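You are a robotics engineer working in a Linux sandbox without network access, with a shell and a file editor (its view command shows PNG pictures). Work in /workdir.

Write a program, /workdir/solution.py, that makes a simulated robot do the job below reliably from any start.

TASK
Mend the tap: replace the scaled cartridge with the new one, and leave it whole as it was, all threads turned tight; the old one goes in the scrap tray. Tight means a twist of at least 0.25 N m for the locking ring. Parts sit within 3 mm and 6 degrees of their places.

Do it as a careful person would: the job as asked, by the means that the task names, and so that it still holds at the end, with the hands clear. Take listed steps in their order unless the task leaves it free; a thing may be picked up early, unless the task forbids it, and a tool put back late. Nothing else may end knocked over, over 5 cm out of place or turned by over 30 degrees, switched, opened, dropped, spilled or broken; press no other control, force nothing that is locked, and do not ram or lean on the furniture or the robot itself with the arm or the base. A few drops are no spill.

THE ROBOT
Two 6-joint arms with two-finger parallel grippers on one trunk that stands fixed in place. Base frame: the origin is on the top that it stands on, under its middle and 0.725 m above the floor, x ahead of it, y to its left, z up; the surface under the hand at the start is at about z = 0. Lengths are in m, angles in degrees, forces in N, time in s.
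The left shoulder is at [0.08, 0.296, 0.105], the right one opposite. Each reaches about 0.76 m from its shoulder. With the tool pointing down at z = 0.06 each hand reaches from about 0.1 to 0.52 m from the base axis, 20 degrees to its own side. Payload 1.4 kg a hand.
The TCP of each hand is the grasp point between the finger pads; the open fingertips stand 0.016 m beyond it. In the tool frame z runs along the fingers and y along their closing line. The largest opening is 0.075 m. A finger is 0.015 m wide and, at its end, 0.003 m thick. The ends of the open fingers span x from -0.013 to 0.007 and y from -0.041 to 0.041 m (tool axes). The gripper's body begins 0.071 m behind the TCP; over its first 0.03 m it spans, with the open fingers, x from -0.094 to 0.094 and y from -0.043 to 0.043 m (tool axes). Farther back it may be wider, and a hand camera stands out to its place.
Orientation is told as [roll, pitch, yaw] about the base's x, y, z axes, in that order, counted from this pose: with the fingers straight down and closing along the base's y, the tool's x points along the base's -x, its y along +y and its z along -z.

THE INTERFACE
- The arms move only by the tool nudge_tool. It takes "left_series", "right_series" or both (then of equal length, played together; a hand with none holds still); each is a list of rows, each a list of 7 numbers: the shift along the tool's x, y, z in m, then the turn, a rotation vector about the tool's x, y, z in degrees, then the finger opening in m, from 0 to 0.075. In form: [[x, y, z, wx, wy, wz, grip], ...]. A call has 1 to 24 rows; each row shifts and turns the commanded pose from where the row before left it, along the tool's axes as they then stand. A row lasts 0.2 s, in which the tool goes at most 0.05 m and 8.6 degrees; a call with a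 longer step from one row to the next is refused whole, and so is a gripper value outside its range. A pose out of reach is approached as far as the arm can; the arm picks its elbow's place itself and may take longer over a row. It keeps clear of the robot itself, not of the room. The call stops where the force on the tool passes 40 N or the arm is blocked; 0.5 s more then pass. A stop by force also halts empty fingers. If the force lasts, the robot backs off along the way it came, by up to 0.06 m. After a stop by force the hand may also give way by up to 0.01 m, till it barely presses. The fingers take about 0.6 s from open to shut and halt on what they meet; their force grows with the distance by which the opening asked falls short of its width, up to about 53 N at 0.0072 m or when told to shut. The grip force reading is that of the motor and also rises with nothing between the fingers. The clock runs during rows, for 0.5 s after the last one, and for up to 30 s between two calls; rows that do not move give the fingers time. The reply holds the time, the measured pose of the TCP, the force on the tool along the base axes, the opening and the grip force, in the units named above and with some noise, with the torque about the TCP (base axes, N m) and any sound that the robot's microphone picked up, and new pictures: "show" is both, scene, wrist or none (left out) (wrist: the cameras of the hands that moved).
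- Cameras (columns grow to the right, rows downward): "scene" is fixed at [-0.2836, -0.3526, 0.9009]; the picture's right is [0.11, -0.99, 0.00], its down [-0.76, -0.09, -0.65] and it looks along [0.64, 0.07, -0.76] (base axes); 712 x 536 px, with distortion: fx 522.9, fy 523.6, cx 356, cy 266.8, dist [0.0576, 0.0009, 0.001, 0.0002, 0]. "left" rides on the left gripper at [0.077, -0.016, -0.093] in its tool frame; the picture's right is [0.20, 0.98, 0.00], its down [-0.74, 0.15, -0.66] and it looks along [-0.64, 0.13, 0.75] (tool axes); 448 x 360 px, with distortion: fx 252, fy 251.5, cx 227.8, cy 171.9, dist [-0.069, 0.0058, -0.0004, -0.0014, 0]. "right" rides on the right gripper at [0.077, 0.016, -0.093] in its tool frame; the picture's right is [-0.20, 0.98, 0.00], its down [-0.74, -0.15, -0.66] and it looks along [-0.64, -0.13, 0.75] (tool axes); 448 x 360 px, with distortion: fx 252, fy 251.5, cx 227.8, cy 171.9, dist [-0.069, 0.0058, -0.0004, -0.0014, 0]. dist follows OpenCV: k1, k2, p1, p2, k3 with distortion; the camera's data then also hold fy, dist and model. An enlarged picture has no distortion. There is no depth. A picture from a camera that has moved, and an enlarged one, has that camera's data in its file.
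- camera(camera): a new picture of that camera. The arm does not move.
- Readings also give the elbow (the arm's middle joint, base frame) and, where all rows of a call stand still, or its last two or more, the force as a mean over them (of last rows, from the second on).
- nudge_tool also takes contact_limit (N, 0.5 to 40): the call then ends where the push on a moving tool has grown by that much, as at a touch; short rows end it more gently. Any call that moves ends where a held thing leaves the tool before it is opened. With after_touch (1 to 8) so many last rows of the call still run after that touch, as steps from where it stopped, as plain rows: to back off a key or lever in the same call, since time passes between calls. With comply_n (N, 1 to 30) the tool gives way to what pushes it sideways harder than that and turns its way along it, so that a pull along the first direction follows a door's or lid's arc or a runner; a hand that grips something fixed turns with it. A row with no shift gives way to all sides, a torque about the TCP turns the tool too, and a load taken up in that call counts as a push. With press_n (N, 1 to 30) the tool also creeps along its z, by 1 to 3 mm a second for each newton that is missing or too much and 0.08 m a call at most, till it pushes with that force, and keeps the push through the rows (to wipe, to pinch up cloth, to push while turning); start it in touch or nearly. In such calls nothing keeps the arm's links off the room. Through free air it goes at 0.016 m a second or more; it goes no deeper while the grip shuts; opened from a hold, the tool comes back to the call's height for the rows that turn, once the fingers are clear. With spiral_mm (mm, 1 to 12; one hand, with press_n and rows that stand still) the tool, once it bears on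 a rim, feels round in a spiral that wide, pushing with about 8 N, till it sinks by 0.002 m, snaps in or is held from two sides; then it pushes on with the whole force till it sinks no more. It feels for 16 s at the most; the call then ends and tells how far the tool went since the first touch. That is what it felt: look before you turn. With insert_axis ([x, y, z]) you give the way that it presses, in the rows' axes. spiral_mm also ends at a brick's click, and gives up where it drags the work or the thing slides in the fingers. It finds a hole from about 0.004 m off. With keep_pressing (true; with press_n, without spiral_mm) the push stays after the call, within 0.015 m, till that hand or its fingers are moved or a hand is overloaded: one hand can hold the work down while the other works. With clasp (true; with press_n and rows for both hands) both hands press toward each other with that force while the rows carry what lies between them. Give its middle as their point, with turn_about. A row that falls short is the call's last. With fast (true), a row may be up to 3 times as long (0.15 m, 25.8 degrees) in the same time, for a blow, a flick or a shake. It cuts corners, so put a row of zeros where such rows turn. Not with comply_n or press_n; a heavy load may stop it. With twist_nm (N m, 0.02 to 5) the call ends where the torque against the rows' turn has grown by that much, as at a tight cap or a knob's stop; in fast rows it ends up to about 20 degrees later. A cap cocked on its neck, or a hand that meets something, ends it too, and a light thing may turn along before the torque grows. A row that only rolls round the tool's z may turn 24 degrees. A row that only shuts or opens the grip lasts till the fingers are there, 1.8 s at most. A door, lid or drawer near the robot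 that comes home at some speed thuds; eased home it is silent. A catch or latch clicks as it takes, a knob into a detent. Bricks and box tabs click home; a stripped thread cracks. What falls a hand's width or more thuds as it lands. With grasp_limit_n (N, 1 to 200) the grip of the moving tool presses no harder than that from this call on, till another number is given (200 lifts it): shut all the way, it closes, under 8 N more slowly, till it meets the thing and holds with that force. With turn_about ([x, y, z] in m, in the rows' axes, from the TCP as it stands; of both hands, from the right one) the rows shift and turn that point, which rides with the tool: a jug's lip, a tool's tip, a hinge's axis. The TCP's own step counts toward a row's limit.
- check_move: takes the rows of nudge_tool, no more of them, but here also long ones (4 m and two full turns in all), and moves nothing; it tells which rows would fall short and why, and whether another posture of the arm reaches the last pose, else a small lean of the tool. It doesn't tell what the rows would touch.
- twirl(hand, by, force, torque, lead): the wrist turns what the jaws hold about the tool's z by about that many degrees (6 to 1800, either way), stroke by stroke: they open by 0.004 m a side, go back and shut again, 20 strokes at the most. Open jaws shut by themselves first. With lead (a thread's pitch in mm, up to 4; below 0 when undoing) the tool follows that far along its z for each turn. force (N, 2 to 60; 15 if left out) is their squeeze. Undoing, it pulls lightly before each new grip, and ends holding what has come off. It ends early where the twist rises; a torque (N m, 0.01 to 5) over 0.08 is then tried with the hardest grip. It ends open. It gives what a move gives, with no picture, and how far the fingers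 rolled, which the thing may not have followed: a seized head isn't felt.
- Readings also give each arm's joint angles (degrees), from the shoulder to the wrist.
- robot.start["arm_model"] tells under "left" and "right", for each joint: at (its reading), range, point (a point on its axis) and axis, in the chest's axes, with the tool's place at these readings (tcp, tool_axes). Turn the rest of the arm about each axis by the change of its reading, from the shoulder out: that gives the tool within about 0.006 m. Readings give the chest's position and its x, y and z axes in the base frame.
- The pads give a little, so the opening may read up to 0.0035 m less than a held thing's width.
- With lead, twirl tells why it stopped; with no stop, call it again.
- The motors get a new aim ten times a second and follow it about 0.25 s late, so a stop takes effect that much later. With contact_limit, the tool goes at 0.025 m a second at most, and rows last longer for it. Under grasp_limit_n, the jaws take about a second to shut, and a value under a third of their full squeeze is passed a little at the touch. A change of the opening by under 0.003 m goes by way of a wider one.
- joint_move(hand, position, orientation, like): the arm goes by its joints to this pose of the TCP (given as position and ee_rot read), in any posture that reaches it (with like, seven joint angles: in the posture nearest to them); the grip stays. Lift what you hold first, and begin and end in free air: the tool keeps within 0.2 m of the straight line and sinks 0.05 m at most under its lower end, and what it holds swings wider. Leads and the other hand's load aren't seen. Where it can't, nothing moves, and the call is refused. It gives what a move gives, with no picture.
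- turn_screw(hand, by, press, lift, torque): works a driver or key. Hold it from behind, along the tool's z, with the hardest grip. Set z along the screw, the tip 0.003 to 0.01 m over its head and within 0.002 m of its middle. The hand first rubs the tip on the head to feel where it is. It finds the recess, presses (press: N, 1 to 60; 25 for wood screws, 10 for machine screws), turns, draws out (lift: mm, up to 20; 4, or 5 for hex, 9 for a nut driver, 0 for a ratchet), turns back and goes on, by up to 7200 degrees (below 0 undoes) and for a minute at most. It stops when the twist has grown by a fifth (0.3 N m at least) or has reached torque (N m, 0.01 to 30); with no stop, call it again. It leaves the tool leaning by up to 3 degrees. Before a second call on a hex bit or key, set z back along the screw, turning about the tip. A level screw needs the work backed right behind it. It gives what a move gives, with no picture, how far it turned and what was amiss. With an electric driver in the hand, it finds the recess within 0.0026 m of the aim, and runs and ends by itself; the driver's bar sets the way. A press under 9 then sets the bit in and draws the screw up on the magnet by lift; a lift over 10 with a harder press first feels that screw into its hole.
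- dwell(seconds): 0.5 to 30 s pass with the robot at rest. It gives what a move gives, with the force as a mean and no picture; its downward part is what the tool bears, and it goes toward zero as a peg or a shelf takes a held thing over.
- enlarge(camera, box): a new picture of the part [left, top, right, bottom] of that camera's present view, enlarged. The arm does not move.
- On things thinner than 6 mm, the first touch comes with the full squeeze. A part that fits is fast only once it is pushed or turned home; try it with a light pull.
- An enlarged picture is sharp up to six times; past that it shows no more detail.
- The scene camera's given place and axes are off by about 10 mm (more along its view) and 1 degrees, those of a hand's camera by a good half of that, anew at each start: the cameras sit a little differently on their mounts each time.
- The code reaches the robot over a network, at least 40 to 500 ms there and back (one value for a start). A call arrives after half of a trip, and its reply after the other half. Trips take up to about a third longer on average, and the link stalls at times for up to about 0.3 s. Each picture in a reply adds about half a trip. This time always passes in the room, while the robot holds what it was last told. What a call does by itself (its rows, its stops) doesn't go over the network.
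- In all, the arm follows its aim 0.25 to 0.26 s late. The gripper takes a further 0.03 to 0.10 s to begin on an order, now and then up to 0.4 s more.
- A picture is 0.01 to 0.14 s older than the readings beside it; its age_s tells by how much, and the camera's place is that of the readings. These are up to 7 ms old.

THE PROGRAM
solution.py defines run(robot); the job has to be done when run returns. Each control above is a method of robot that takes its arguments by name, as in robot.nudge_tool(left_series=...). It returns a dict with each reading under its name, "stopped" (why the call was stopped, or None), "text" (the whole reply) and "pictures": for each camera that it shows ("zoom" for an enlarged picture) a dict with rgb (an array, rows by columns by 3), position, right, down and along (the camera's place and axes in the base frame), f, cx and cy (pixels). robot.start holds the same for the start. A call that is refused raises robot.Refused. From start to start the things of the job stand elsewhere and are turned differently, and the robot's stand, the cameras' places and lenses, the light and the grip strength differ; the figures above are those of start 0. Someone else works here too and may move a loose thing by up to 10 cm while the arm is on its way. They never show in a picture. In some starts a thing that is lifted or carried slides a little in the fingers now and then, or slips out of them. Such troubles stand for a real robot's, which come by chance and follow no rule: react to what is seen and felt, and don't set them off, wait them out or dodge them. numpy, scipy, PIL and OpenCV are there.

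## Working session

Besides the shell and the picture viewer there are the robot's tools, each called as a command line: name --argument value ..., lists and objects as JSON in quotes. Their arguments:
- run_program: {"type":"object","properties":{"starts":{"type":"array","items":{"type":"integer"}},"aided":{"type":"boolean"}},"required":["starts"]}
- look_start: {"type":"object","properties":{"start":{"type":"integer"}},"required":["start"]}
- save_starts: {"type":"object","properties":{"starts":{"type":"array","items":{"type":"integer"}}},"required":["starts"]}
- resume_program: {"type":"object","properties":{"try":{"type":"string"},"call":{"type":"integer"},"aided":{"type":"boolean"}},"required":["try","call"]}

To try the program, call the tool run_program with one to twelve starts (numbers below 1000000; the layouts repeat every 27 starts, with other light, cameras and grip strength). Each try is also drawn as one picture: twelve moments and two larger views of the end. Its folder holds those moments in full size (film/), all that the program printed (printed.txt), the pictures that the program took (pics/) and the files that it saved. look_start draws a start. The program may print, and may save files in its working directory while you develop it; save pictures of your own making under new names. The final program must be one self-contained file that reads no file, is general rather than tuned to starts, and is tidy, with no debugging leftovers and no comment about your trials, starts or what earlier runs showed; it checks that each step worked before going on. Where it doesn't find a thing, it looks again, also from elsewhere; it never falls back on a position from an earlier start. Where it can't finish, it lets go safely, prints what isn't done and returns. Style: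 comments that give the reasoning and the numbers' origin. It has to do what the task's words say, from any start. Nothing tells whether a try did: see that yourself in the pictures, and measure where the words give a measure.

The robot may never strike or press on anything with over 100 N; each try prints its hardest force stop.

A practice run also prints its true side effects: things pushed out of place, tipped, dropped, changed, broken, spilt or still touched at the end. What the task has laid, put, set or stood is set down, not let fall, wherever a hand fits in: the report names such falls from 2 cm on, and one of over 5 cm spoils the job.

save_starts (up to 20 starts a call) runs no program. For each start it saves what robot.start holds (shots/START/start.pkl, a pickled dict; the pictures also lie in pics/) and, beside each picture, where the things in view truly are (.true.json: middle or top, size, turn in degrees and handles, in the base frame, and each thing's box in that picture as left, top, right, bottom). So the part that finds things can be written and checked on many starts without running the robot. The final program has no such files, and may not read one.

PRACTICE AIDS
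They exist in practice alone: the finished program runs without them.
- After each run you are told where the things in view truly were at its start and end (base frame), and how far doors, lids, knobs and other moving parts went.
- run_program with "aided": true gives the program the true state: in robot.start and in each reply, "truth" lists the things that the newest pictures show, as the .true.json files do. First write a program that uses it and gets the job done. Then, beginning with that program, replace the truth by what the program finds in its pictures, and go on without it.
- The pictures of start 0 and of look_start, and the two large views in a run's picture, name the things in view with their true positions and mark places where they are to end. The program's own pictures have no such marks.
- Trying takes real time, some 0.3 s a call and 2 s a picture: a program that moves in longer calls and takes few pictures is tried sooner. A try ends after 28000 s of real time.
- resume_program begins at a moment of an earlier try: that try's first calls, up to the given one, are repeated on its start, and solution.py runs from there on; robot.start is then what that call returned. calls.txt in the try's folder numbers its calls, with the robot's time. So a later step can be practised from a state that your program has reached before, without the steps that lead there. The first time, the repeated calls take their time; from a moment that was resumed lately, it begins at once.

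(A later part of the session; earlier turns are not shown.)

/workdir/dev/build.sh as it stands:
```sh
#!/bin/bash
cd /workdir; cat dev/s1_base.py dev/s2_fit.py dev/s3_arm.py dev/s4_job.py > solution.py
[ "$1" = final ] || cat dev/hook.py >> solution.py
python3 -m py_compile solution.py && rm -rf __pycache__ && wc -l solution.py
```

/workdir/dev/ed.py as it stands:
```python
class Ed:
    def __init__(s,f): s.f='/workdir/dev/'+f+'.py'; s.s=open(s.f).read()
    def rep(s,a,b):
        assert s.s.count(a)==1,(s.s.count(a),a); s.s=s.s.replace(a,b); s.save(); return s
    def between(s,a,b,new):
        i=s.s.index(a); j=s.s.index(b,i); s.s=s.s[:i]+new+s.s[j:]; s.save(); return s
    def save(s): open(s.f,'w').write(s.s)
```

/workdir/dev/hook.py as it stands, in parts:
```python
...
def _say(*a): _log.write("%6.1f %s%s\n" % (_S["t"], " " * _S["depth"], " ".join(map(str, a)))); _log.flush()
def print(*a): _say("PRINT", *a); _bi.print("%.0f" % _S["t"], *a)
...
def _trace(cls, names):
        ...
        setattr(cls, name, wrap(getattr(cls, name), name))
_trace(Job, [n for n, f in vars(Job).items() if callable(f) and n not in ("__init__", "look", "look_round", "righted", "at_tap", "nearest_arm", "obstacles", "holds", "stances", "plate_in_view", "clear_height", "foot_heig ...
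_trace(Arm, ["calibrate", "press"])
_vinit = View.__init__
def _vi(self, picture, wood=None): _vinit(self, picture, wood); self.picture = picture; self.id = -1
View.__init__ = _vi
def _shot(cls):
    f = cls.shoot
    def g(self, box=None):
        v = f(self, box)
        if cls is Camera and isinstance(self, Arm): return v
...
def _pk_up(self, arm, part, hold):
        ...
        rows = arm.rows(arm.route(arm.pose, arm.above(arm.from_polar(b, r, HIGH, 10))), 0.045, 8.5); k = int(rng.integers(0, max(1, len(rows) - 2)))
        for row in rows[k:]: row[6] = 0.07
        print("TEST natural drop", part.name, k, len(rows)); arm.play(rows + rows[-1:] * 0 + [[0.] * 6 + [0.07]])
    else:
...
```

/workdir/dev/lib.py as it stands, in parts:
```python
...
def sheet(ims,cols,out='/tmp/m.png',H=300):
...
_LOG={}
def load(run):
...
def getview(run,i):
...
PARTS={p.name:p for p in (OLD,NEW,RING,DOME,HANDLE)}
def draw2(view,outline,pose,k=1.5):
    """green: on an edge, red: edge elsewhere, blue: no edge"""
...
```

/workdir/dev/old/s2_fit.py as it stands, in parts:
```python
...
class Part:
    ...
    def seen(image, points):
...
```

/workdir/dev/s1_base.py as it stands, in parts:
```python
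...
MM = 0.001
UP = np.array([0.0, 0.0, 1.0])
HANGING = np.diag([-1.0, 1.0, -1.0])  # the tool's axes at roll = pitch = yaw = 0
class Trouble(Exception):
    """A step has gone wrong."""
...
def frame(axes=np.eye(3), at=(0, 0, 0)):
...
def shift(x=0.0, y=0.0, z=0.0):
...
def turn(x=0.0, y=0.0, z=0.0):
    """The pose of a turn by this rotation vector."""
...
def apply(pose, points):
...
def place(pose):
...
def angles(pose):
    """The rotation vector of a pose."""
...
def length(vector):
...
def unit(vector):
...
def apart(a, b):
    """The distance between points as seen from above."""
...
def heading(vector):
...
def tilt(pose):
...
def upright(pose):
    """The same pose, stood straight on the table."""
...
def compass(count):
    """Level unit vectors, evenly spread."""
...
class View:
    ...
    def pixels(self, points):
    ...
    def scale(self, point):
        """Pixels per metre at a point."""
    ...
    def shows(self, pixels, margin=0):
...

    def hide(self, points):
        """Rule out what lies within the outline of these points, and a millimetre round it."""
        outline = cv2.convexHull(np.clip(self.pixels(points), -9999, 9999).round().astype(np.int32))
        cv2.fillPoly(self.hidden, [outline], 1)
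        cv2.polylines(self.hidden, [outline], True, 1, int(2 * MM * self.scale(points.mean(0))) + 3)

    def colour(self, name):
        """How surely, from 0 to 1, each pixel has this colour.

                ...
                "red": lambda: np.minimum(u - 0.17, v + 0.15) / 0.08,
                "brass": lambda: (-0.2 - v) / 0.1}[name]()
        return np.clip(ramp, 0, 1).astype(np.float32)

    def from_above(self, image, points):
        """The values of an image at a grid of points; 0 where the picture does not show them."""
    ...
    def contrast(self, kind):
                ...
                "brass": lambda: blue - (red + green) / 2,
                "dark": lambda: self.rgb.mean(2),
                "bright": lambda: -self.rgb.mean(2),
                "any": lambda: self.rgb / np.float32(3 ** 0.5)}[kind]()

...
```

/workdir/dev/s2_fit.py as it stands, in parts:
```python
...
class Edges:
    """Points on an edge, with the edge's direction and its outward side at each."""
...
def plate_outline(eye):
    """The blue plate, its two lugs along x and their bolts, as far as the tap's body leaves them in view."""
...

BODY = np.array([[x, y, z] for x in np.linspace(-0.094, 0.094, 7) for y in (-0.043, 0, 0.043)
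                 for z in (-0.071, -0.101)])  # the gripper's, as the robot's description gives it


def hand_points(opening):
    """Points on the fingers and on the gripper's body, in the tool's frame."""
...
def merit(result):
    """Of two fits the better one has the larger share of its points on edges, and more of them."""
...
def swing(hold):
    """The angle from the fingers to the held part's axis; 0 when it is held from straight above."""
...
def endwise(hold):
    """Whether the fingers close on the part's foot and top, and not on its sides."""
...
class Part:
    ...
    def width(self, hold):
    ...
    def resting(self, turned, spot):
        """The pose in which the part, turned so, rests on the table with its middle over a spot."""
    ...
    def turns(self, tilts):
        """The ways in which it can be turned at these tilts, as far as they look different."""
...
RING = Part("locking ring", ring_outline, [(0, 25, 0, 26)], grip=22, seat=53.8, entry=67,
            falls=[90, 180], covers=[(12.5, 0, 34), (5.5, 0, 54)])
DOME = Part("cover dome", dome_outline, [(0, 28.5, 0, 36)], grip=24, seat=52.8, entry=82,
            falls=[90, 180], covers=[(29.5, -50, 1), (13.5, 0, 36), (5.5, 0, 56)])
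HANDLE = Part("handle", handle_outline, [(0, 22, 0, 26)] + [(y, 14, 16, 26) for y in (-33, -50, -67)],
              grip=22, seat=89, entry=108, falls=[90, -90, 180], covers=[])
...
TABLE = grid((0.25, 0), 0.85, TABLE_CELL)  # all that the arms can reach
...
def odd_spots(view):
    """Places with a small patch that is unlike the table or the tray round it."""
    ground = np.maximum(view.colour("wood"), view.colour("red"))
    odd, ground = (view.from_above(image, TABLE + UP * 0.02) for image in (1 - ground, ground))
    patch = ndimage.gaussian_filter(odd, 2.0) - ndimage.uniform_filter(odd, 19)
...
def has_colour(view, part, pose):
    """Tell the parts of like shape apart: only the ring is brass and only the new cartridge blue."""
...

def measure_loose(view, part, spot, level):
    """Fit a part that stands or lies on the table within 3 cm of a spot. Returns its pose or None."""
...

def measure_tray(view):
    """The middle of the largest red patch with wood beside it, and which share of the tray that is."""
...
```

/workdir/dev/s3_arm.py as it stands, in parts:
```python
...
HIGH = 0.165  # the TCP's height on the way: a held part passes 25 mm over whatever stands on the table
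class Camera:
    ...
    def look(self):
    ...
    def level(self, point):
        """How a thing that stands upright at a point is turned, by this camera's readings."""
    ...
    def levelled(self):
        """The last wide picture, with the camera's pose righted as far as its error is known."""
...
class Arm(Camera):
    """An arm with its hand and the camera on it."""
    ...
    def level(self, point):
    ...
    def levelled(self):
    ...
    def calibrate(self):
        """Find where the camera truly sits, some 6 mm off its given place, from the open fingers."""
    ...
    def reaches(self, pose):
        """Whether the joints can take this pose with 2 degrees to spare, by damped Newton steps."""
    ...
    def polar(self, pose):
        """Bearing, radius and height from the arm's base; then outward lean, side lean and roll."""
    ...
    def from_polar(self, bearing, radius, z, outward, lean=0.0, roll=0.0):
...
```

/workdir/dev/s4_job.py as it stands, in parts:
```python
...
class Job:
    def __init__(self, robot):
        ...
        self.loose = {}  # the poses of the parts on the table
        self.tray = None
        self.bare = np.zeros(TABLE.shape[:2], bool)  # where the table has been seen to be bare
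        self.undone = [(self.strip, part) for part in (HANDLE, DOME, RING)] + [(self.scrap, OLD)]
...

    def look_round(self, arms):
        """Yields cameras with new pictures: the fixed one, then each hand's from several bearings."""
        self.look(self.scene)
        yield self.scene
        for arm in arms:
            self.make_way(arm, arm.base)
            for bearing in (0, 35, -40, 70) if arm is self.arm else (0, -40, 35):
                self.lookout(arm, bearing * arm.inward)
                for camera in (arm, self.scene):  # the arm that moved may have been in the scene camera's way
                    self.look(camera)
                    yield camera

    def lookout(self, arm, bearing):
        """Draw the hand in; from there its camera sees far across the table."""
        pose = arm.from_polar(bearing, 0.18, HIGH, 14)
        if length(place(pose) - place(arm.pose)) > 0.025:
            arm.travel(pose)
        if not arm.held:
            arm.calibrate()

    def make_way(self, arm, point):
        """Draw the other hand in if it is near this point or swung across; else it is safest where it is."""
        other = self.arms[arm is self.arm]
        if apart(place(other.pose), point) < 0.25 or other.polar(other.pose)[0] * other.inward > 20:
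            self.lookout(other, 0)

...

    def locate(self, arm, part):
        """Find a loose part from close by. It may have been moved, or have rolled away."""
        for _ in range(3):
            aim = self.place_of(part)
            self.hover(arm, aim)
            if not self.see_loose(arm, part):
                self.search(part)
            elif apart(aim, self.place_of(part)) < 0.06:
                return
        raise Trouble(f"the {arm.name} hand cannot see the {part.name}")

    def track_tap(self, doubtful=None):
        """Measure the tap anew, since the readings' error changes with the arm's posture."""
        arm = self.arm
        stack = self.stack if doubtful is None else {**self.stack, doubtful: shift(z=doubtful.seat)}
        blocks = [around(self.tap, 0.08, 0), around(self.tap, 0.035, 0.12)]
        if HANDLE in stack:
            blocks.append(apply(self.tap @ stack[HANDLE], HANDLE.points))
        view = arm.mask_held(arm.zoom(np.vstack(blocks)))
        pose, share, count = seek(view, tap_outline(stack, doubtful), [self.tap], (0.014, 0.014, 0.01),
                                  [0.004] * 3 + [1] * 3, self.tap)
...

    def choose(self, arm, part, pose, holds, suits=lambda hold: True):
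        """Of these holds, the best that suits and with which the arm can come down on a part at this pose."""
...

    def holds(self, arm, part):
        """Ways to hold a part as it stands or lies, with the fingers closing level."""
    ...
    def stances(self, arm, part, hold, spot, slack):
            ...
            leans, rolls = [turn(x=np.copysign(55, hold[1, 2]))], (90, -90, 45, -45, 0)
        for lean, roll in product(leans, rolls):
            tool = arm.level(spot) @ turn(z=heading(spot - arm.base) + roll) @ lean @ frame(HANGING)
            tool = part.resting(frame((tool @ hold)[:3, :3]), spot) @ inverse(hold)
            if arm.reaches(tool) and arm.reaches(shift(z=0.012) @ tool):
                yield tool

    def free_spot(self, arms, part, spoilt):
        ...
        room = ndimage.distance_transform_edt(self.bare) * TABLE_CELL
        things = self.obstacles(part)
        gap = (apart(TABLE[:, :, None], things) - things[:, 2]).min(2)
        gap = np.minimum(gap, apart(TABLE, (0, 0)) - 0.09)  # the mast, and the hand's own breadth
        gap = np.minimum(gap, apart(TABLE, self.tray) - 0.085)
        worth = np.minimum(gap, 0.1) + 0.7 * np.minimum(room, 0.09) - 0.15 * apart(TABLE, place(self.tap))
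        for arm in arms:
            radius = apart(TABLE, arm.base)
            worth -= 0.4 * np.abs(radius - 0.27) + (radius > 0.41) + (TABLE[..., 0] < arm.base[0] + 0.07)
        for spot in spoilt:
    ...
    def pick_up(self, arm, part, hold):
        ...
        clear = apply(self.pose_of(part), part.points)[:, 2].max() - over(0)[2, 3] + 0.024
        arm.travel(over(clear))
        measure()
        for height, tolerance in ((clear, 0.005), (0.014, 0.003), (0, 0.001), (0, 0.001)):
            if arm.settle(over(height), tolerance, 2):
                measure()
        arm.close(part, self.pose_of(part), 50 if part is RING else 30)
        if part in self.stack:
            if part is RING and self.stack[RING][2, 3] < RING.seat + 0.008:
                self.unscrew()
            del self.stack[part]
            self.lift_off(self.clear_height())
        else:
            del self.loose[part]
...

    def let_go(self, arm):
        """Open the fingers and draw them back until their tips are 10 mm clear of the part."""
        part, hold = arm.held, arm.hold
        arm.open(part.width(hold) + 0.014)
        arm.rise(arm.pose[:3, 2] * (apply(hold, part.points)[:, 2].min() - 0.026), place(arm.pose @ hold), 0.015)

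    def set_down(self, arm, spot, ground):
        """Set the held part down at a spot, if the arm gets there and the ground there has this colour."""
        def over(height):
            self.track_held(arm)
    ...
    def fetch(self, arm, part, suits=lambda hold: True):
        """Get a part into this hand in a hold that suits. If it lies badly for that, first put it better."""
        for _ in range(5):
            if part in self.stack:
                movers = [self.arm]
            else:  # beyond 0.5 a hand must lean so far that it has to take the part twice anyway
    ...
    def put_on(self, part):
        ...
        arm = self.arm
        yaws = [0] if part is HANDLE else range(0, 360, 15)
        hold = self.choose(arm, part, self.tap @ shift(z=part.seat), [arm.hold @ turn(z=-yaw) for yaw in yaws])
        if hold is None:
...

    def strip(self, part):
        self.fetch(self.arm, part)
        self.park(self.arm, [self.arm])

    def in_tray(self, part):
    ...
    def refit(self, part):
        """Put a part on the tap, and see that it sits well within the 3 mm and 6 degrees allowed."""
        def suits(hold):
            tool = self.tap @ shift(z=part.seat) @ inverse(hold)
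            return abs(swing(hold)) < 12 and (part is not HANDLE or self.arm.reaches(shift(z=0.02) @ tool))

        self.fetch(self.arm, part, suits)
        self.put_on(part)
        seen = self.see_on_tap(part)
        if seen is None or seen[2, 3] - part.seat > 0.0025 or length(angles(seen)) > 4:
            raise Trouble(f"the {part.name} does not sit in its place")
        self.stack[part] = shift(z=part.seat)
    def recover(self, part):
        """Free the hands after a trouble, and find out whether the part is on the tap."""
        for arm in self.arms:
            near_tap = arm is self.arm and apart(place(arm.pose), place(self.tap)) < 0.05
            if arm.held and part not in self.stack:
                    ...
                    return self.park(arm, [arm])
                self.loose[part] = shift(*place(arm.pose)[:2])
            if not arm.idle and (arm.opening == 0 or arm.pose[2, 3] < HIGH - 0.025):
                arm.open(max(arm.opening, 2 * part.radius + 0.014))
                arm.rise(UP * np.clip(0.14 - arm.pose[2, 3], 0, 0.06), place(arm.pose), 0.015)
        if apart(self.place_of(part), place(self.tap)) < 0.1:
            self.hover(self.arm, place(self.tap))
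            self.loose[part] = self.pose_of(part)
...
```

```bash
cd /workdir; python3 - <<'E'
import pickle,numpy as np,collections
R=pickle.load(open('/workdir/dev/loose_f.pkl','rb'))
A=sum([pickle.load(open(f'/workdir/dev/loose{k}.pkl','rb')) for k in (0,1)],[])
F={(r['run'],r['v']):r for r in R}
f=lambda r:f"{r['run']} v{r['v']} {r['part'][:8]} {r['cam'][0]} {r['share']:.2f}/{r['count']} col {r['colour']:d} near {r['near']:.2f} in {r['inside']:.2f} vis {r['vis']:.2f} tilt {r['tilt']:.0f}/{r['ttilt']} err {r['err']*1000:.0f}"
acc=lambda r:r['share']>.5 and r['count']>35 and r['colour']
for p in ('handle','cover dome','locking ring','scaled cartridge','new cartridge'):
    T=[r for r in R if acc(r) and r['err']<.046 and r['part']==p]
    print(p,len(T),'inside',np.percentile([r['inside'] for r in T],[50,90,97,100]).round(2),'near',np.percentile([r['near'] for r in T],[0,3,10,50]).round(2),'share',np.percentile([r['share'] for r in T],[0,10,50]).round(2))
print('MISSED')
n=collections.Counter()
for a in A:
    t=a['truth']
    if not t or 'centre' not in t or t['centre'][2]>.04: continue
    d=np.hypot(*(np.array(t['centre'][:2])-a['spot'][:2]))
    if d>.03: continue
    r=F.get((a['run'],a['v']));n[a['part'],a['cam']=='scene',bool(r and acc(r) and r['err']<.046)]+=1
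    if not(r and acc(r) and r['err']<.046): print(f(r) if r else f"{a['run']} v{a['v']} {a['part']} {a['cam'][0]} low {a['up'][1]:.2f} {a['down'][1]:.2f} tilt {t.get('tilt',0)}",'d %.0f'%(d*1000))
print(n)
E
```

```text
handle 45 inside [0.29 0.45 0.5  0.61] near [0.85 0.92 0.99 1.  ] share [0.51 0.58 0.74]
cover dome 49 inside [0.41 0.48 0.51 0.52] near [0.49 0.56 0.92 1.  ] share [0.52 0.57 0.72]
locking ring 44 inside [0.08 0.12 0.17 0.22] near [0.7  0.87 0.93 1.  ] share [0.54 0.74 0.87]
scaled cartridge 38 inside [0.44 0.48 0.5  0.51] near [0.93 0.95 0.96 0.99] share [0.51 0.52 0.63]
new cartridge 92 inside [0.03 0.06 0.09 0.1 ] near [0.67 0.82 0.89 1.  ] share [0.52 0.75 0.94]
MISSED
015_start12 v56 new cart l 0.41/43 col 1 near 0.86 in 0.11 vis 1.00 tilt 1/0 err 21 d 22
015_start12 v121 handle l 0.45/46 col 1 near 1.00 in 0.23 vis 1.00 tilt 2/0 err 14 d 27
015_start18 v259 handle l low 0.27 0.32 tilt 90 d 29
015_start18 v260 handle l 0.48/45 col 1 near 0.74 in 0.60 vis 1.00 tilt 88/90 err 25 d 29
015_start18 v291 handle r 0.47/39 col 1 near 1.00 in 0.40 vis 0.86 tilt 89/90 err 4 d 14
015_start18 v387 handle l 0.36/31 col 1 near 0.44 in 0.58 vis 1.00 tilt 90/90 err 7 d 19
015_start18 v934 handle s low 0.23 0.34 tilt 90 d 9
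015_start22 v123 handle r 0.40/44 col 1 near 0.98 in 0.30 vis 1.00 tilt 1/0 err 11 d 26
015_start24 v90 scaled c r 0.42/46 col 1 near 0.99 in 0.49 vis 1.00 tilt 3/0 err 39 d 25
015_start24 v102 new cart r 0.50/54 col 1 near 0.90 in 0.09 vis 1.00 tilt 1/0 err 40 d 9
016_start29 v50 scaled c r 0.46/49 col 1 near 0.97 in 0.39 vis 1.00 tilt 2/0 err 24 d 17
016_start29 v56 scaled cartridge s low 0.23 0.27 tilt 0 d 17
016_start29 v57 scaled cartridge s low 0.23 0.27 tilt 0 d 11
016_start38 v52 scaled cartridge l low 0.31 0.27 tilt 0 d 16
016_start38 v60 scaled cartridge s low 0.13 0.20 tilt 0 d 16
017_start34 v25 handle r 0.42/39 col 1 near 0.97 in 0.51 vis 1.00 tilt 91/90 err 12 d 17
017_start34 v53 handle r low 0.19 0.32 tilt 90 d 26
017_start34 v138 locking  s 0.38/56 col 1 near 0.69 in 0.43 vis 1.00 tilt 2/180 err 19 d 24
017_start36 v20 new cart s 0.40/43 col 0 near 0.41 in 0.01 vis 1.00 tilt 1/0 err 41 d 23
017_start36 v23 new cart r 1.00/29 col 1 near 1.00 in 0.01 vis 0.15 tilt 0/0 err 12 d 10
017_start45 v16 handle r low 0.23 0.25 tilt 0 d 24
015_start13 v103 handle r 0.43/46 col 1 near 0.93 in 0.23 vis 1.00 tilt 1/0 err 8 d 30
017_start33 v237 cover do r 0.47/55 col 1 near 1.00 in 0.24 vis 1.00 tilt 92/90 err 15 d 15
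017_start35 v108 handle r low 0.19 0.35 tilt 90 d 17
017_start40 v130 cover do r 0.41/47 col 1 near 0.90 in 0.38 vis 1.00 tilt 89/90 err 8 d 7
017_start42 v174 cover do r 0.48/70 col 1 near 0.99 in 0.39 vis 1.00 tilt 90/90 err 4 d 16
017_start57 v123 cover dome r low 0.28 0.25 tilt 90 d 15
017_start57 v184 cover dome r low 0.28 0.30 tilt 90 d 4
017_start57 v194 cover dome r low 0.24 0.28 tilt 90 d 19
Counter({('new cartridge', False, True): 52, ('locking ring', False, True): 41, ('cover dome', False, True): 38, ('scaled cartridge', False, True): 35, ('handle', False, True): 34, ('new cartridge', True, True): 22, ('handle', False, False): 11, ('cover dome', False, False): 6, ('cover dome', True, True): 4, ('new cartridge', False, False): 3, ('scaled cartridge', False, False): 3, ('scaled cartridge', True, False): 3, ('handle', True, True): 1, ('handle', True, False): 1, ('locking ring', True, False): 1, ('locking ring', True, True): 1, ('new cartridge', True, False): 1})
```

```bash
cd /workdir; cat > dev/u17.py <<'E'
exec(open('/workdir/dev/lib.py').read())
A={(r['run'],r['v']):r for k in (0,1) for r in pickle.load(open(f'/workdir/dev/loose{k}.pkl','rb'))};ims=[]
for s in sys.argv[1:]:
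    run,i=s.split(':');r=A[run,int(i)];v=getview(run,int(i));found=r['up']
    if r['down'] is not None and merit(r['down'])>1.3*merit(found): found=r['down']
    ims.append((draw2(v,PARTS[r['part']].outline,found[0]),f"{s[4:]} {found[1]:.2f}"))
sheet(ims,4,H=290)
E
python3 dev/u17.py 017_start57:123 017_start57:184 017_start57:194 017_start40:130 017_start33:237 017_start42:174 017_start34:25 017_start34:53 015_start18:291 016_start29:50 015_start22:123 015_start13:103 016_start38:52 017_start45:16 015_start12:121 015_start24:90
```

```text
(no output)
```

View /tmp/m.png

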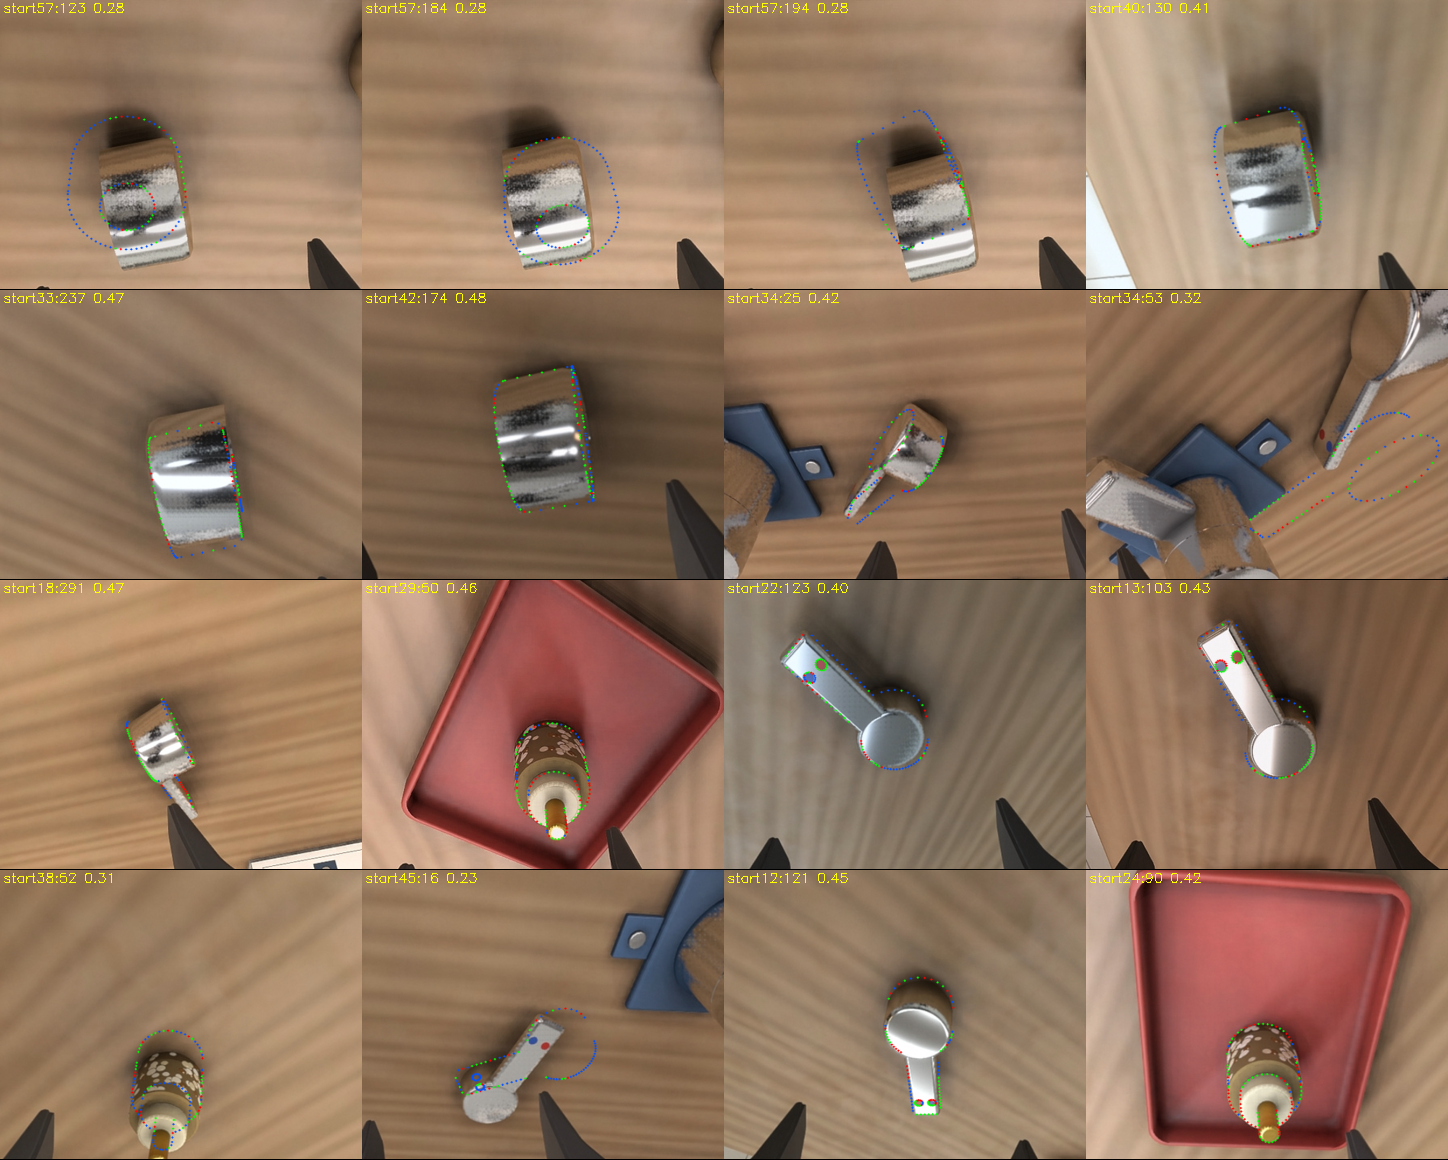

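```bash
cd /workdir; python3 - <<'E'
exec(open('dev/ed.py').read())
e=Ed('s1_base')
e.rep('''                "brass": lambda: (-0.2 - v) / 0.1}[name]()
        return np.clip(ramp, 0, 1).astype(np.float32)
''','''                "brass": lambda: (-0.2 - v) / 0.1,
                "ground": lambda: np.maximum(self.colour("wood"), self.colour("red"))}[name]()
        return np.clip(ramp, 0, 1).astype(np.float32)
''')
e.rep('''                "dark": lambda: self.rgb.mean(2),
''','''                "ground": lambda: 40 * self.colour("ground"),
                "dark": lambda: self.rgb.mean(2),
''')
e=Ed('s2_fit')
e.between('def measure_loose(','def measure_tray','''def stands_out(view, part, pose):
    """Whether the table or the tray shows all round a part, but not all through it.

    Seen edge-on, a round part is little more than two parallel lines, as the leaflet and the
    robot have many. Even chrome mirrors the table over less than two thirds of itself.
    """
    inside = np.zeros_like(view.hidden)
    for block in part.blocks:
        cv2.fillConvexPoly(inside, view.hull(apply(pose, block)), 1)
    distance, ground = ndimage.distance_transform_edt(1 - inside) / view.scale(place(pose)), view.colour("ground")
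    beside = (distance > 0.001) & (distance < 0.005) & (view.hidden == 0)
    return beside.any() and ground[beside].mean() > 0.72 and ground[inside > 0].mean() < 0.7


def measure_loose(view, part, spot, level):
    """Fit a part that stands or lies on the table within 3 cm of a spot. Returns its pose or None."""
    def on_ground(eye):  # what chrome mirrors can drown its edges, but it is seldom the table's colour
        edges = part.outline(eye)
        return edges + [Edges(edge.points, edge.along, edge.outward, "ground", edge.seen) for edge in edges]

    def best(tilts):
        guesses = [part.resting(level @ turned, spot) for turned in part.turns(tilts)]
        pose = seek(view, on_ground, guesses, (0.03, 0.03, 0), [0.008] * 3 + [2.5, 2.5, 8], level, 0.003)[0]
        # The table's height, by the readings, is uncertain too: that moves the part along the line of sight.
        guesses = [shift(*unit(place(pose) - view.eye) * depth) @ pose for depth in (0, -0.008, 0.008, -0.016, 0.016)]
        return seek(view, part.outline, guesses, (0.002, 0.002, 0), [0.005] * 3 + [2, 2, 4], view.pose)

    found = best([0])
    if found[1] < 0.8:
        toppled = best(part.falls)
        found = toppled if merit(toppled) > 1.3 * merit(found) else found
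    pose, share, count = found
    if share > 0.45 and count > 35 and has_colour(view, part, pose) and stands_out(view, part, pose):
        return pose
    return None


''')
e.rep('''    ground = np.maximum(view.colour("wood"), view.colour("red"))
''','''    ground = view.colour("ground")
''')
e=Ed('s1_base')
e.rep('''    def hide(self, points):
        """Rule out what lies within the outline of these points, and a millimetre round it."""
        outline = cv2.convexHull(np.clip(self.pixels(points), -9999, 9999).round().astype(np.int32))
''','''    def hull(self, points):
        return cv2.convexHull(np.clip(self.pixels(points), -9999, 9999).round().astype(np.int32))

    def hide(self, points):
        """Rule out what lies within the outline of these points, and a millimetre round it."""
        outline = self.hull(points)
''')
E
cat > dev/u18.py <<'E'
# measure_loose on the labelled views. usage: u18.py k true|false
exec(open('/workdir/dev/lib.py').read())
cv2.setNumThreads(1)
k=int(sys.argv[1]);A=[r for j in (0,1) for r in pickle.load(open(f'/workdir/dev/loose{j}.pkl','rb'))]
def near(a):
    t=a['truth'];return bool(t and 'centre' in t and t['centre'][2]<.04 and apart(t['centre'],a['spot'])<.03)
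if sys.argv[2]=='true': A=[a for a in A if near(a) and a['run'][:3]!='015']
else: A=[a for a in A if not near(a) and max(a['up'][1],(a['down'] or a['up'])[1])>.3]
A=A[k::2];last=None;_sk=seek;S=[]
def seek(*a,**k): r=_sk(*a,**k);S.append(r);return r
for a in A:
    if a['run']!=last: _LOG.clear();last=a['run']
    v=getview(a['run'],a['v']);part=PARTS[a['part']];S.clear();t0=time.process_time()
    a['new']=measure_loose(v,part,a['spot'],a['level']);a['S']=list(S);a['dt']=time.process_time()-t0
pickle.dump(A,open(f'/workdir/dev/new_{sys.argv[2]}{k}.pkl','wb'))
E
cat > dev/u19.py <<'E'
exec(open('/workdir/dev/lib.py').read())
import collections
A=[r for k in (0,1) for r in pickle.load(open(f'/workdir/dev/new_{sys.argv[1]}{k}.pkl','rb'))];n=collections.Counter();ims=[];gain=[]
for a in A:
    part=PARTS[a['part']];t=a['truth'];old=a['up']
    if a['down'] is not None and merit(a['down'])>1.3*merit(old): old=a['down']
    new=a['S'][1]
    if len(a['S'])>2 and merit(a['S'][3])>1.3*merit(new): new=a['S'][3]
    pose=a['new'];err=1
    if t and 'centre' in t: err=apart(apply(new[0],(part.points.min(0)+part.points.max(0))/2),t['centre'])
    tl=tilt(inverse(a['level'])@new[0]);good=err<.05 and abs(tl-t.get('tilt',0))<25
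    k='none' if pose is None else 'good' if good else 'BAD';n[a['part'],k]+=1;gain.append(new[1]-old[1])
    if k=='BAD' or (sys.argv[1]=='true' and (k=='none' or new[1]<old[1]-.1)):
        print(k,a['run'],a['v'],a['part'],a['cam'][0],'old %.2f new %.2f/%d'%(old[1],new[1],new[2]),'tilt %.0f'%tl,t and t.get('tilt',0),'err %.0f'%(err*1000))
        ims.append((draw2(getview(a['run'],a['v']),part.outline,new[0]),f"{a['run'][4:]}:{a['v']} {k} {new[1]:.2f}"))
print(sorted(n.items()),'gain %.3f'%np.mean(gain),'time %.1f'%np.mean([a['dt'] for a in A]))
if ims: sheet(ims[:20],5,H=230)
E
export OMP_NUM_THREADS=1 OPENBLAS_NUM_THREADS=1; time (python3 dev/u18.py 0 true & python3 dev/u18.py 1 true; wait); python3 dev/u19.py true
```

```text
none 016_start29 57 scaled cartridge s old 0.27 new 0.30/32 tilt 89 0 err 19
none 017_start34 25 handle r old 0.42 new 0.37/37 tilt 91 90 err 7
none 017_start34 138 locking ring s old 0.38 new 0.41/61 tilt 3 180 err 30
none 017_start36 20 new cartridge s old 0.40 new 0.41/44 tilt 1 0 err 21
none 017_start45 16 handle r old 0.23 new 0.42/36 tilt 92 0 err 12
none 016_start51 7 new cartridge s old 0.68 new 0.69/74 tilt 1 0 err 13
none 017_start40 36 cover dome r old 0.59 new 0.59/86 tilt 90 90 err 8
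none 017_start42 174 cover dome r old 0.48 new 0.42/62 tilt 90 90 err 5
none 016_start29 56 scaled cartridge s old 0.27 new 0.31/33 tilt 89 0 err 23
none 016_start38 60 scaled cartridge s old 0.20 new 0.35/38 tilt 0 0 err 18
none 017_start34 53 handle r old 0.32 new 0.25/27 tilt 2 90 err 68
none 017_start36 23 new cartridge r old 1.00 new 1.00/28 tilt 1 0 err 10
good 016_start39 113 handle l old 0.62 new 0.50/52 tilt 2 0 err 12
none 017_start35 108 handle r old 0.35 new 0.28/23 tilt 1 90 err 17
none 017_start40 34 cover dome r old 0.57 new 0.60/87 tilt 91 90 err 8
[(('cover dome', 'good'), 34), (('cover dome', 'none'), 3), (('handle', 'good'), 22), (('handle', 'none'), 4), (('locking ring', 'good'), 27), (('locking ring', 'none'), 1), (('new cartridge', 'good'), 49), (('new cartridge', 'none'), 3), (('scaled cartridge', 'good'), 27), (('scaled cartridge', 'none'), 3)] gain 0.042 time 2.3
real	3m24.546s
user	6m33.675s
sys	0m3.135s
```

View /tmp/m.png

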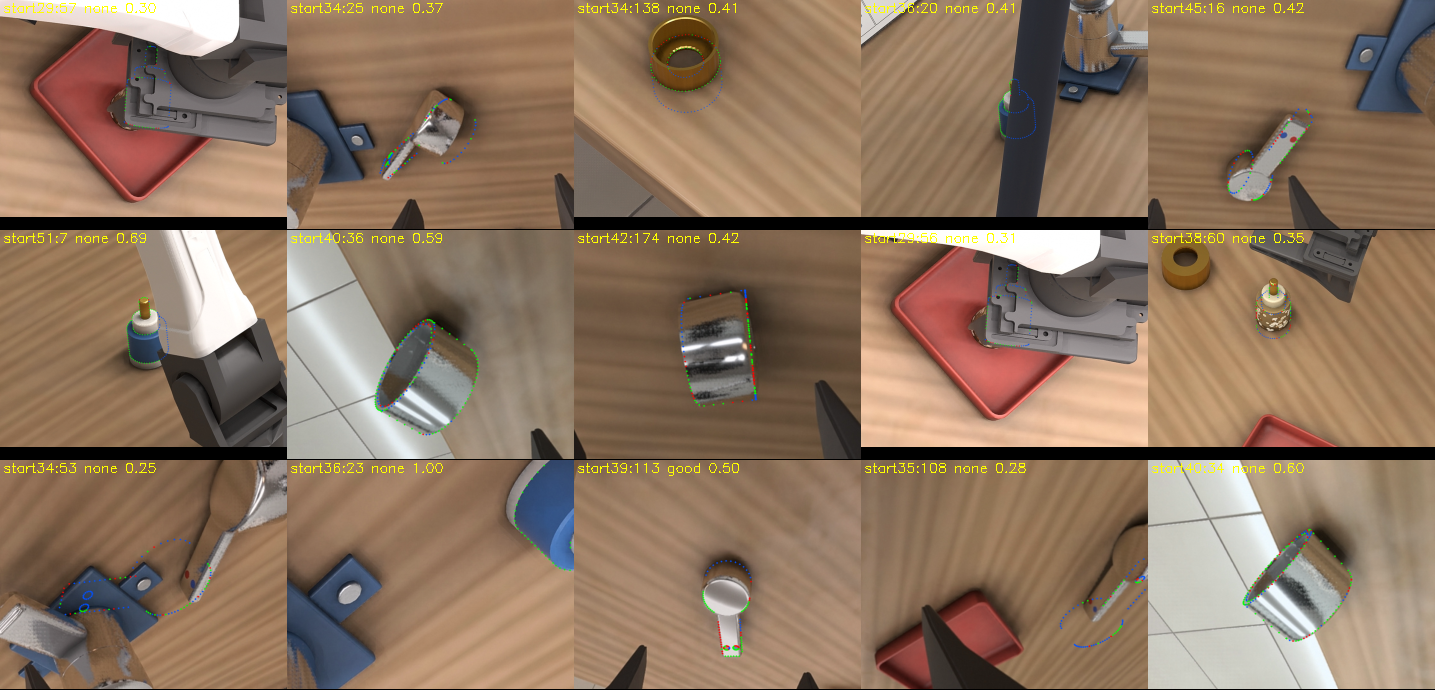

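```bash
cd /workdir; python3 - <<'E'
exec(open('dev/ed.py').read())
e=Ed('s2_fit')
e.between('def stands_out(','def measure_loose','''def edge_on(view, pose):
    """Whether neither end of a round part shows. It is then little more than two parallel lines."""
    return abs(unit(place(pose) - view.eye) @ pose[:3, 2]) < 0.27


def stands_out(view, part, pose):
    """Whether the table or the tray shows round a part, but not all through it.

    The leaflet and the robot are full of parallel lines; the table's edge may be beside a true
    part, though. Even chrome mirrors the table over less than two thirds of itself.
    """
    inside = np.zeros_like(view.hidden)
    for block in part.blocks:
        cv2.fillConvexPoly(inside, view.hull(apply(pose, block)), 1)
    distance, ground = ndimage.distance_transform_edt(1 - inside) / view.scale(place(pose)), view.colour("ground")
    beside = (distance > 0.001) & (distance < 0.005) & (view.hidden == 0)
    least = 0.72 if edge_on(view, pose) else 0.45
    return beside.any() and ground[beside].mean() > least and ground[inside > 0].mean() < 0.7


''')
e.rep('''    """Fit a part that stands or lies on the table within 3 cm of a spot. Returns its pose or None."""
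''','''    """Fit a part that stands or lies on the table near a spot. Returns its pose or None."""
''')
e.rep('''        pose = seek(view, on_ground, guesses, (0.03, 0.03, 0), [0.008] * 3 + [2.5, 2.5, 8], level, 0.003)[0]
''','''        span = 0.052 if part is HANDLE else 0.032  # the spot may be on the lever
        pose = seek(view, on_ground, guesses, (span, span, 0), [0.008] * 3 + [2.5, 2.5, 8], level, 0.004)[0]
''')
E
export OMP_NUM_THREADS=1 OPENBLAS_NUM_THREADS=1; time (python3 dev/u18.py 0 true & python3 dev/u18.py 1 true; wait); python3 dev/u19.py true
(python3 dev/u18.py 0 false & python3 dev/u18.py 1 false; wait; python3 dev/u19.py false) > /tmp/false.txt 2>&1 &
```

```text
none 016_start29 57 scaled cartridge s old 0.27 new 0.32/39 tilt 3 0 err 5
none 017_start34 138 locking ring s old 0.38 new 0.42/62 tilt 3 180 err 30
none 017_start36 20 new cartridge s old 0.40 new 0.41/44 tilt 1 0 err 21
none 016_start29 56 scaled cartridge s old 0.27 new 0.33/40 tilt 2 0 err 10
none 016_start38 60 scaled cartridge s old 0.20 new 0.41/45 tilt 0 0 err 17
none 017_start36 23 new cartridge r old 1.00 new 1.00/29 tilt 1 0 err 13
good 016_start39 113 handle l old 0.62 new 0.50/51 tilt 1 0 err 12
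none 017_start35 108 handle r old 0.35 new 0.53/45 tilt 91 90 err 20
none 017_start40 34 cover dome r old 0.57 new 0.58/84 tilt 91 90 err 7
[(('cover dome', 'good'), 36), (('cover dome', 'none'), 1), (('handle', 'good'), 25), (('handle', 'none'), 1), (('locking ring', 'good'), 27), (('locking ring', 'none'), 1), (('new cartridge', 'good'), 50), (('new cartridge', 'none'), 2), (('scaled cartridge', 'good'), 27), (('scaled cartridge', 'none'), 3)] gain 0.054 time 2.4
real	3m42.731s
user	7m1.384s
sys	0m2.569s
```

```bash
cd /workdir; python3 - <<'E'
exec(open('dev/ed.py').read())
e=Ed('s2_fit')
e.rep('''BODY = np.array([[x, y, z] for x in np.linspace(-0.094, 0.094, 7) for y in (-0.043, 0, 0.043)
                 for z in (-0.071, -0.101)])  # the gripper's, as the robot's description gives it
''','''# The gripper's body, as the robot's description gives it, in points too close for the stem to pass between.
BODY = np.array([[x, y, z] for x in np.linspace(-0.094, 0.094, 21) for y in np.linspace(-0.043, 0.043, 10)
                 for z in (-0.071, -0.086, -0.101) if z == -0.071 or abs(x) == 0.094 or abs(y) == 0.043])
''')
e=Ed('s4_job')
e.rep('''        self.tray = None
''','''        self.failed = []  # the tool's poses in which a part could not be taken
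        self.tray = None
''')
e.between('    def look_round(self, arms):','    def make_way(','''    def look_round(self, arms):
        """Yields cameras with new pictures: the fixed one, then each hand's from several bearings.

        At last the hand is rolled, for its camera to see back between the arm's base and the mast.
        """
        self.look(self.scene)
        yield self.scene
        for arm in arms:
            self.make_way(arm, arm.base)
            bearings = (0, 35, -40, 70) if arm is self.arm else (0, -40, 35)
            for bearing, roll in [*product(bearings, [0]), (25, 100), (-25, -100)]:
                self.lookout(arm, bearing * arm.inward, roll * arm.inward)
                for camera in (arm, self.scene):  # the arm that moved may have been in the scene camera's way
                    self.look(camera)
                    yield camera

    def lookout(self, arm, bearing, roll=0):
        """Draw the hand in; from there its camera sees far across the table."""
        pose = arm.from_polar(bearing, 0.18, HIGH, 14, 0, roll)
        if length(place(pose) - place(arm.pose)) > 0.025 or length(angles(inverse(pose) @ arm.pose)) > 30:
            arm.travel(pose)
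        if not arm.held:
            arm.calibrate()

''')
e.between('    def locate(self, arm, part):','    def track_tap(','''    def locate(self, arm, part):
        """Find a loose part and its neighbours from close by. It may have been moved, or have rolled away."""
        for _ in range(3):
            aim = self.place_of(part)
            self.hover(arm, aim)
            if not self.see_loose(arm, part):
                self.search(part)
            elif apart(aim, self.place_of(part)) < 0.06:
                break
        else:
            raise Trouble(f"the {arm.name} hand cannot see the {part.name}")
        for other in self.loose:
            if other is not part and apart(self.place_of(other), aim) < 0.1:
                self.see_loose(arm, other)
        if part in (RING, DOME) and edge_on(arm.wide, self.loose[part]):  # which end is open shows only from aside
            asides = aim + np.outer([0.13, -0.13], self.loose[part][:3, 2] * [1, 1, 0])
            self.hover(arm, min(asides, key=lambda aside: apart(aside, arm.base + [0.25, 0, 0])))
            self.see_loose(arm, part)

''')
e.between('    def choose(self, arm, part, pose, holds','    def holds(self','''    def gap(self, arm, part, pose, hold, things):
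        """How far the open hand keeps from these things and the table when it is round a part at this pose."""
        hand = apply(self.righted(arm, part, pose) @ inverse(hold), hand_points(part.width(hold) + 0.014))
        gaps = np.maximum(apart(hand[:, None], things) - things[:, 2], hand[:, None, 2] - things[:, 3])
        return gaps.min() if hand[:, 2].min() > 0.003 else 0.0

    def choose(self, arm, part, pose, holds, suits=lambda hold: True):
        """Of these holds, the best that suits and with which the arm can come down on a part at this pose."""
        things, true, ranked = self.obstacles(part), self.righted(arm, part, pose), []
        view = arm.levelled()
        cluttered = 1 - view.colour("wood")
        for hold in holds:
            tool = true @ inverse(hold)
            gap, roll = self.gap(arm, part, pose, hold, things), abs(arm.polar(tool)[5])
            if roll < 112 and gap > 0.002:
                cost = abs(swing(hold)) / 8 + (180 - tilt(tool)) / 40 + roll / 100 - min(gap, 0.012) / 0.008
                if self.at_tap(pose):  # the plate is the landmark, and the spout hides some of its 168 points
                    eye = apply(inverse(upright(self.tap)) @ tool, place(arm.mount)) / MM
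                    cost -= sum(edge.seen.sum() for edge in plate_outline(eye)) / 168
                else:  # what is not bare table may be tall, as the leaflet is
                    cost += 6 * view.from_above(cluttered, apply(tool, BODY)[None] * [1, 1, 0]).mean()
                changes = [inverse(failed) @ tool for failed in self.failed]
                cost += 2 * sum(length(place(change)) < 0.03 and length(angles(change)) < 25 for change in changes)
                ranked.append((cost, hold))
        ranked.sort(key=lambda entry: entry[0])
        for margin in (0.007, 0.002):  # what the closer look may still change
            usable = (hold for _, hold in ranked if arm.reaches(pose @ inverse(hold)) and suits(hold))
            for hold in islice(usable, 20):
                tool = pose @ inverse(hold)
                if arm.free(arm.route(arm.pose, tool) + [shift(*step * margin) @ tool for step in compass(4) - UP / 2]):
                    return hold
        return None

''')
e.rep('''        for lean, roll in product(leans, rolls):
            tool = arm.level(spot) @ turn(z=heading(spot - arm.base) + roll) @ lean @ frame(HANGING)
            tool = part.resting(frame((tool @ hold)[:3, :3]), spot) @ inverse(hold)
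            if arm.reaches(tool) and arm.reaches(shift(z=0.012) @ tool):
                yield tool
''','''        things = self.obstacles(part)
        for lean, roll in product(leans, rolls):
            tool = arm.level(spot) @ turn(z=heading(spot - arm.base) + roll) @ lean @ frame(HANGING)
            pose = part.resting(frame((tool @ hold)[:3, :3]), spot)
            tool = pose @ inverse(hold)
            if arm.reaches(tool) and arm.reaches(shift(z=0.012) @ tool) and self.gap(arm, part, pose, hold, things) > 0.002:
                yield tool
''')
e.rep('''        worth = np.minimum(gap, 0.1) + 0.7 * np.minimum(room, 0.09) - 0.15 * apart(TABLE, place(self.tap))
''','''        worth = np.minimum(gap, 0.1) + 0.7 * np.minimum(room, 0.09) - 0.15 * apart(TABLE, place(self.tap))
        worth -= 0.4 * np.maximum(0.3 - apart(TABLE, (0, 0)), 0)  # nearer to the mast, the hand cannot lean freely
''')
e.rep('''        arm.travel(over(clear))
        measure()
        for height, tolerance in ((clear, 0.005), (0.014, 0.003), (0, 0.001), (0, 0.001)):
            if arm.settle(over(height), tolerance, 2):
                measure()
        arm.close(part, self.pose_of(part), 50 if part is RING else 30)
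''','''        arm.travel(over(clear))
        measure()
        self.failed.append(over(0))
        for height, tolerance in ((clear, 0.005), (0.014, 0.003), (0, 0.001), (0, 0.001)):
            goal = over(height)
            if arm.settle(goal, tolerance, 2):
                if arm.pose[2, 3] - goal[2, 3] > tolerance + 0.003:  # friction holds it up by less
                    raise Trouble(f"something keeps the hand from the {part.name}")
                measure()
        arm.close(part, self.pose_of(part), 50 if part is RING else 30)
        self.failed.pop()
''')
e.between('    def let_go(self, arm):','    def set_down(','''    def let_go(self, arm):
        """Open the fingers and draw them away until their tips, 16 mm beyond the TCP, are 10 mm clear of the part."""
        part, hold = arm.held, arm.hold
        away = -arm.pose[:3, 2] if endwise(hold) else self.upward(part)  # endwise, one finger is under the part
        distance = ((apply(arm.pose @ hold, part.points) - place(arm.pose)) @ away).max() + 0.026
        arm.open(part.width(hold) + 0.014)
        arm.rise(away * distance, place(arm.pose @ hold), 0.015)

''')
e.rep('''        for _ in range(5):
            if part in self.stack:
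                movers''','''        for _ in range(7):
            if part in self.stack:
                movers''')
e.rep('''    def strip(self, part):
        self.fetch(self.arm, part)
''','''    def strip(self, part):
        """Take a part off and stand it on the table; if it has fallen over, it is righted, or it would roll."""
        self.fetch(self.arm, part, lambda hold: abs(swing(hold)) < MOST_LEAN + 15)
''')
e.between('''        def suits(hold):
            tool = self.tap''','''        self.fetch(self.arm, part, suits)''','''        def suits(hold):
            if abs(swing(hold)) > 12 or part is not HANDLE:
                return abs(swing(hold)) <= 12
            # The handle goes on one way round only, and gripping may turn it by 3 degrees.
            seat = self.tap @ shift(z=part.seat)
            return (self.arm.reaches(shift(z=0.02) @ seat @ inverse(hold))
                    and all(self.choose(self.arm, part, seat @ turn(z=yaw), [hold]) is not None for yaw in (-3, 3)))

''')
e.rep('''        yaws = [0] if part is HANDLE else range(0, 360, 15)
''','''        self.make_way(arm, place(self.tap))
        yaws = [0] if part is HANDLE else range(0, 360, 15)
''')
e.rep('''        """Free the hands after a trouble, and find out whether the part is on the tap."""
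''','''        """Free the hands after a trouble, and find out whether the part is on the tap."""
        fallen = False
''')
e.rep('''                self.loose[part] = shift(*place(arm.pose)[:2])
''','''                self.loose[part], fallen = shift(*place(arm.pose)[:2]), True
''')
e.rep('''        if apart(self.place_of(part), place(self.tap)) < 0.1:
''','''        if fallen or apart(self.place_of(part), place(self.tap)) < 0.1:
''')
e=Ed('hook')
e.rep('''        for row in rows[k:]: row[6] = 0.07
''','''        rows = rows[:k + 3]
        for row in rows[k:]: row[6] = 0.07
''')
e.rep('''_trace(Arm, ["calibrate", "press"])
''','''_trace(Arm, ["calibrate", "press"])
_settle = Arm.settle
def _st(self, goal, tolerance=0.001, *a, **k):
    out = _settle(self, goal, tolerance, *a, **k)
    if out: _say("settled", _S["stack"][-1], "tol %.1f over %.1f miss %.1f" % (tolerance * 1000, (self.pose[2, 3] - goal[2, 3]) * 1000, length(place(self.pose) - place(goal)) * 1000))
    return out
Arm.settle = _st
''')
e.rep('"obstacles", "holds"','"obstacles", "gap", "holds"')
E
dev/build.sh; cat dev/u10.py
```

```text
1821 solution.py
exec(open('/workdir/dev/lib.py').read())
for f in ('s3_arm','s4_job'): exec(compile(open(f'/workdir/dev/{f}.py').read(),f,'exec'))
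class R:
    class Refused(Exception): pass
    def __init__(s,n): s.start=pickle.load(open(f'/workdir/shots/{n}/start.pkl','rb'))
    def check_move(s,**k): return dict(text='ok')
j=Job(R(0));j.tap=shift(.301,-.124,0.004)@turn(3,-3)@turn(z=-60);a=j.arm;a.note_level(j.tap);j.tray=np.array([.4,-.45,0]);j.bare[:]=True
for p in (HANDLE,DOME,RING,OLD):
    t=time.time();h=j.choose(a,p,j.pose_of(p),list(j.holds(a,p)));print(p.name,a.polar(j.pose_of(p)@inverse(h))*[1,1e3,1e3,1,1,1],swing(h),'%.1fs'%(time.time()-t));del j.stack[p]
spot=np.array([.3,-.35,0])
for p in (HANDLE,DOME,RING,NEW):
  for tl in [0]+p.falls:
    for k,turned in enumerate(p.turns([tl])[::7][:3]):
        j.loose={p:p.resting(a.level(spot)@turned,spot)};pose=j.loose[p]
        h=j.choose(a,p,pose,list(j.holds(a,p)))
        if h is None: print(p.name,tl,k,'NO HOLD');continue
        S=list(j.stances(a,p,h,np.array([.25,-.42,0]),12))
        print(p.name,tl,k,a.polar(pose@inverse(h))*[1,1e3,1e3,1,1,1],'sw %.0f'%swing(h),endwise(h),len(S),*([a.polar(S[0])*[1,1e3,1e3,1,1,1],'tilt %.0f'%tilt(inverse(a.level(np.array([.25,-.42,0])))@S[0]@h),'low %.0f'%(apply(S[0],hand_points(p.width(h)))[:,2].min()*1e3)] if S else []))
```

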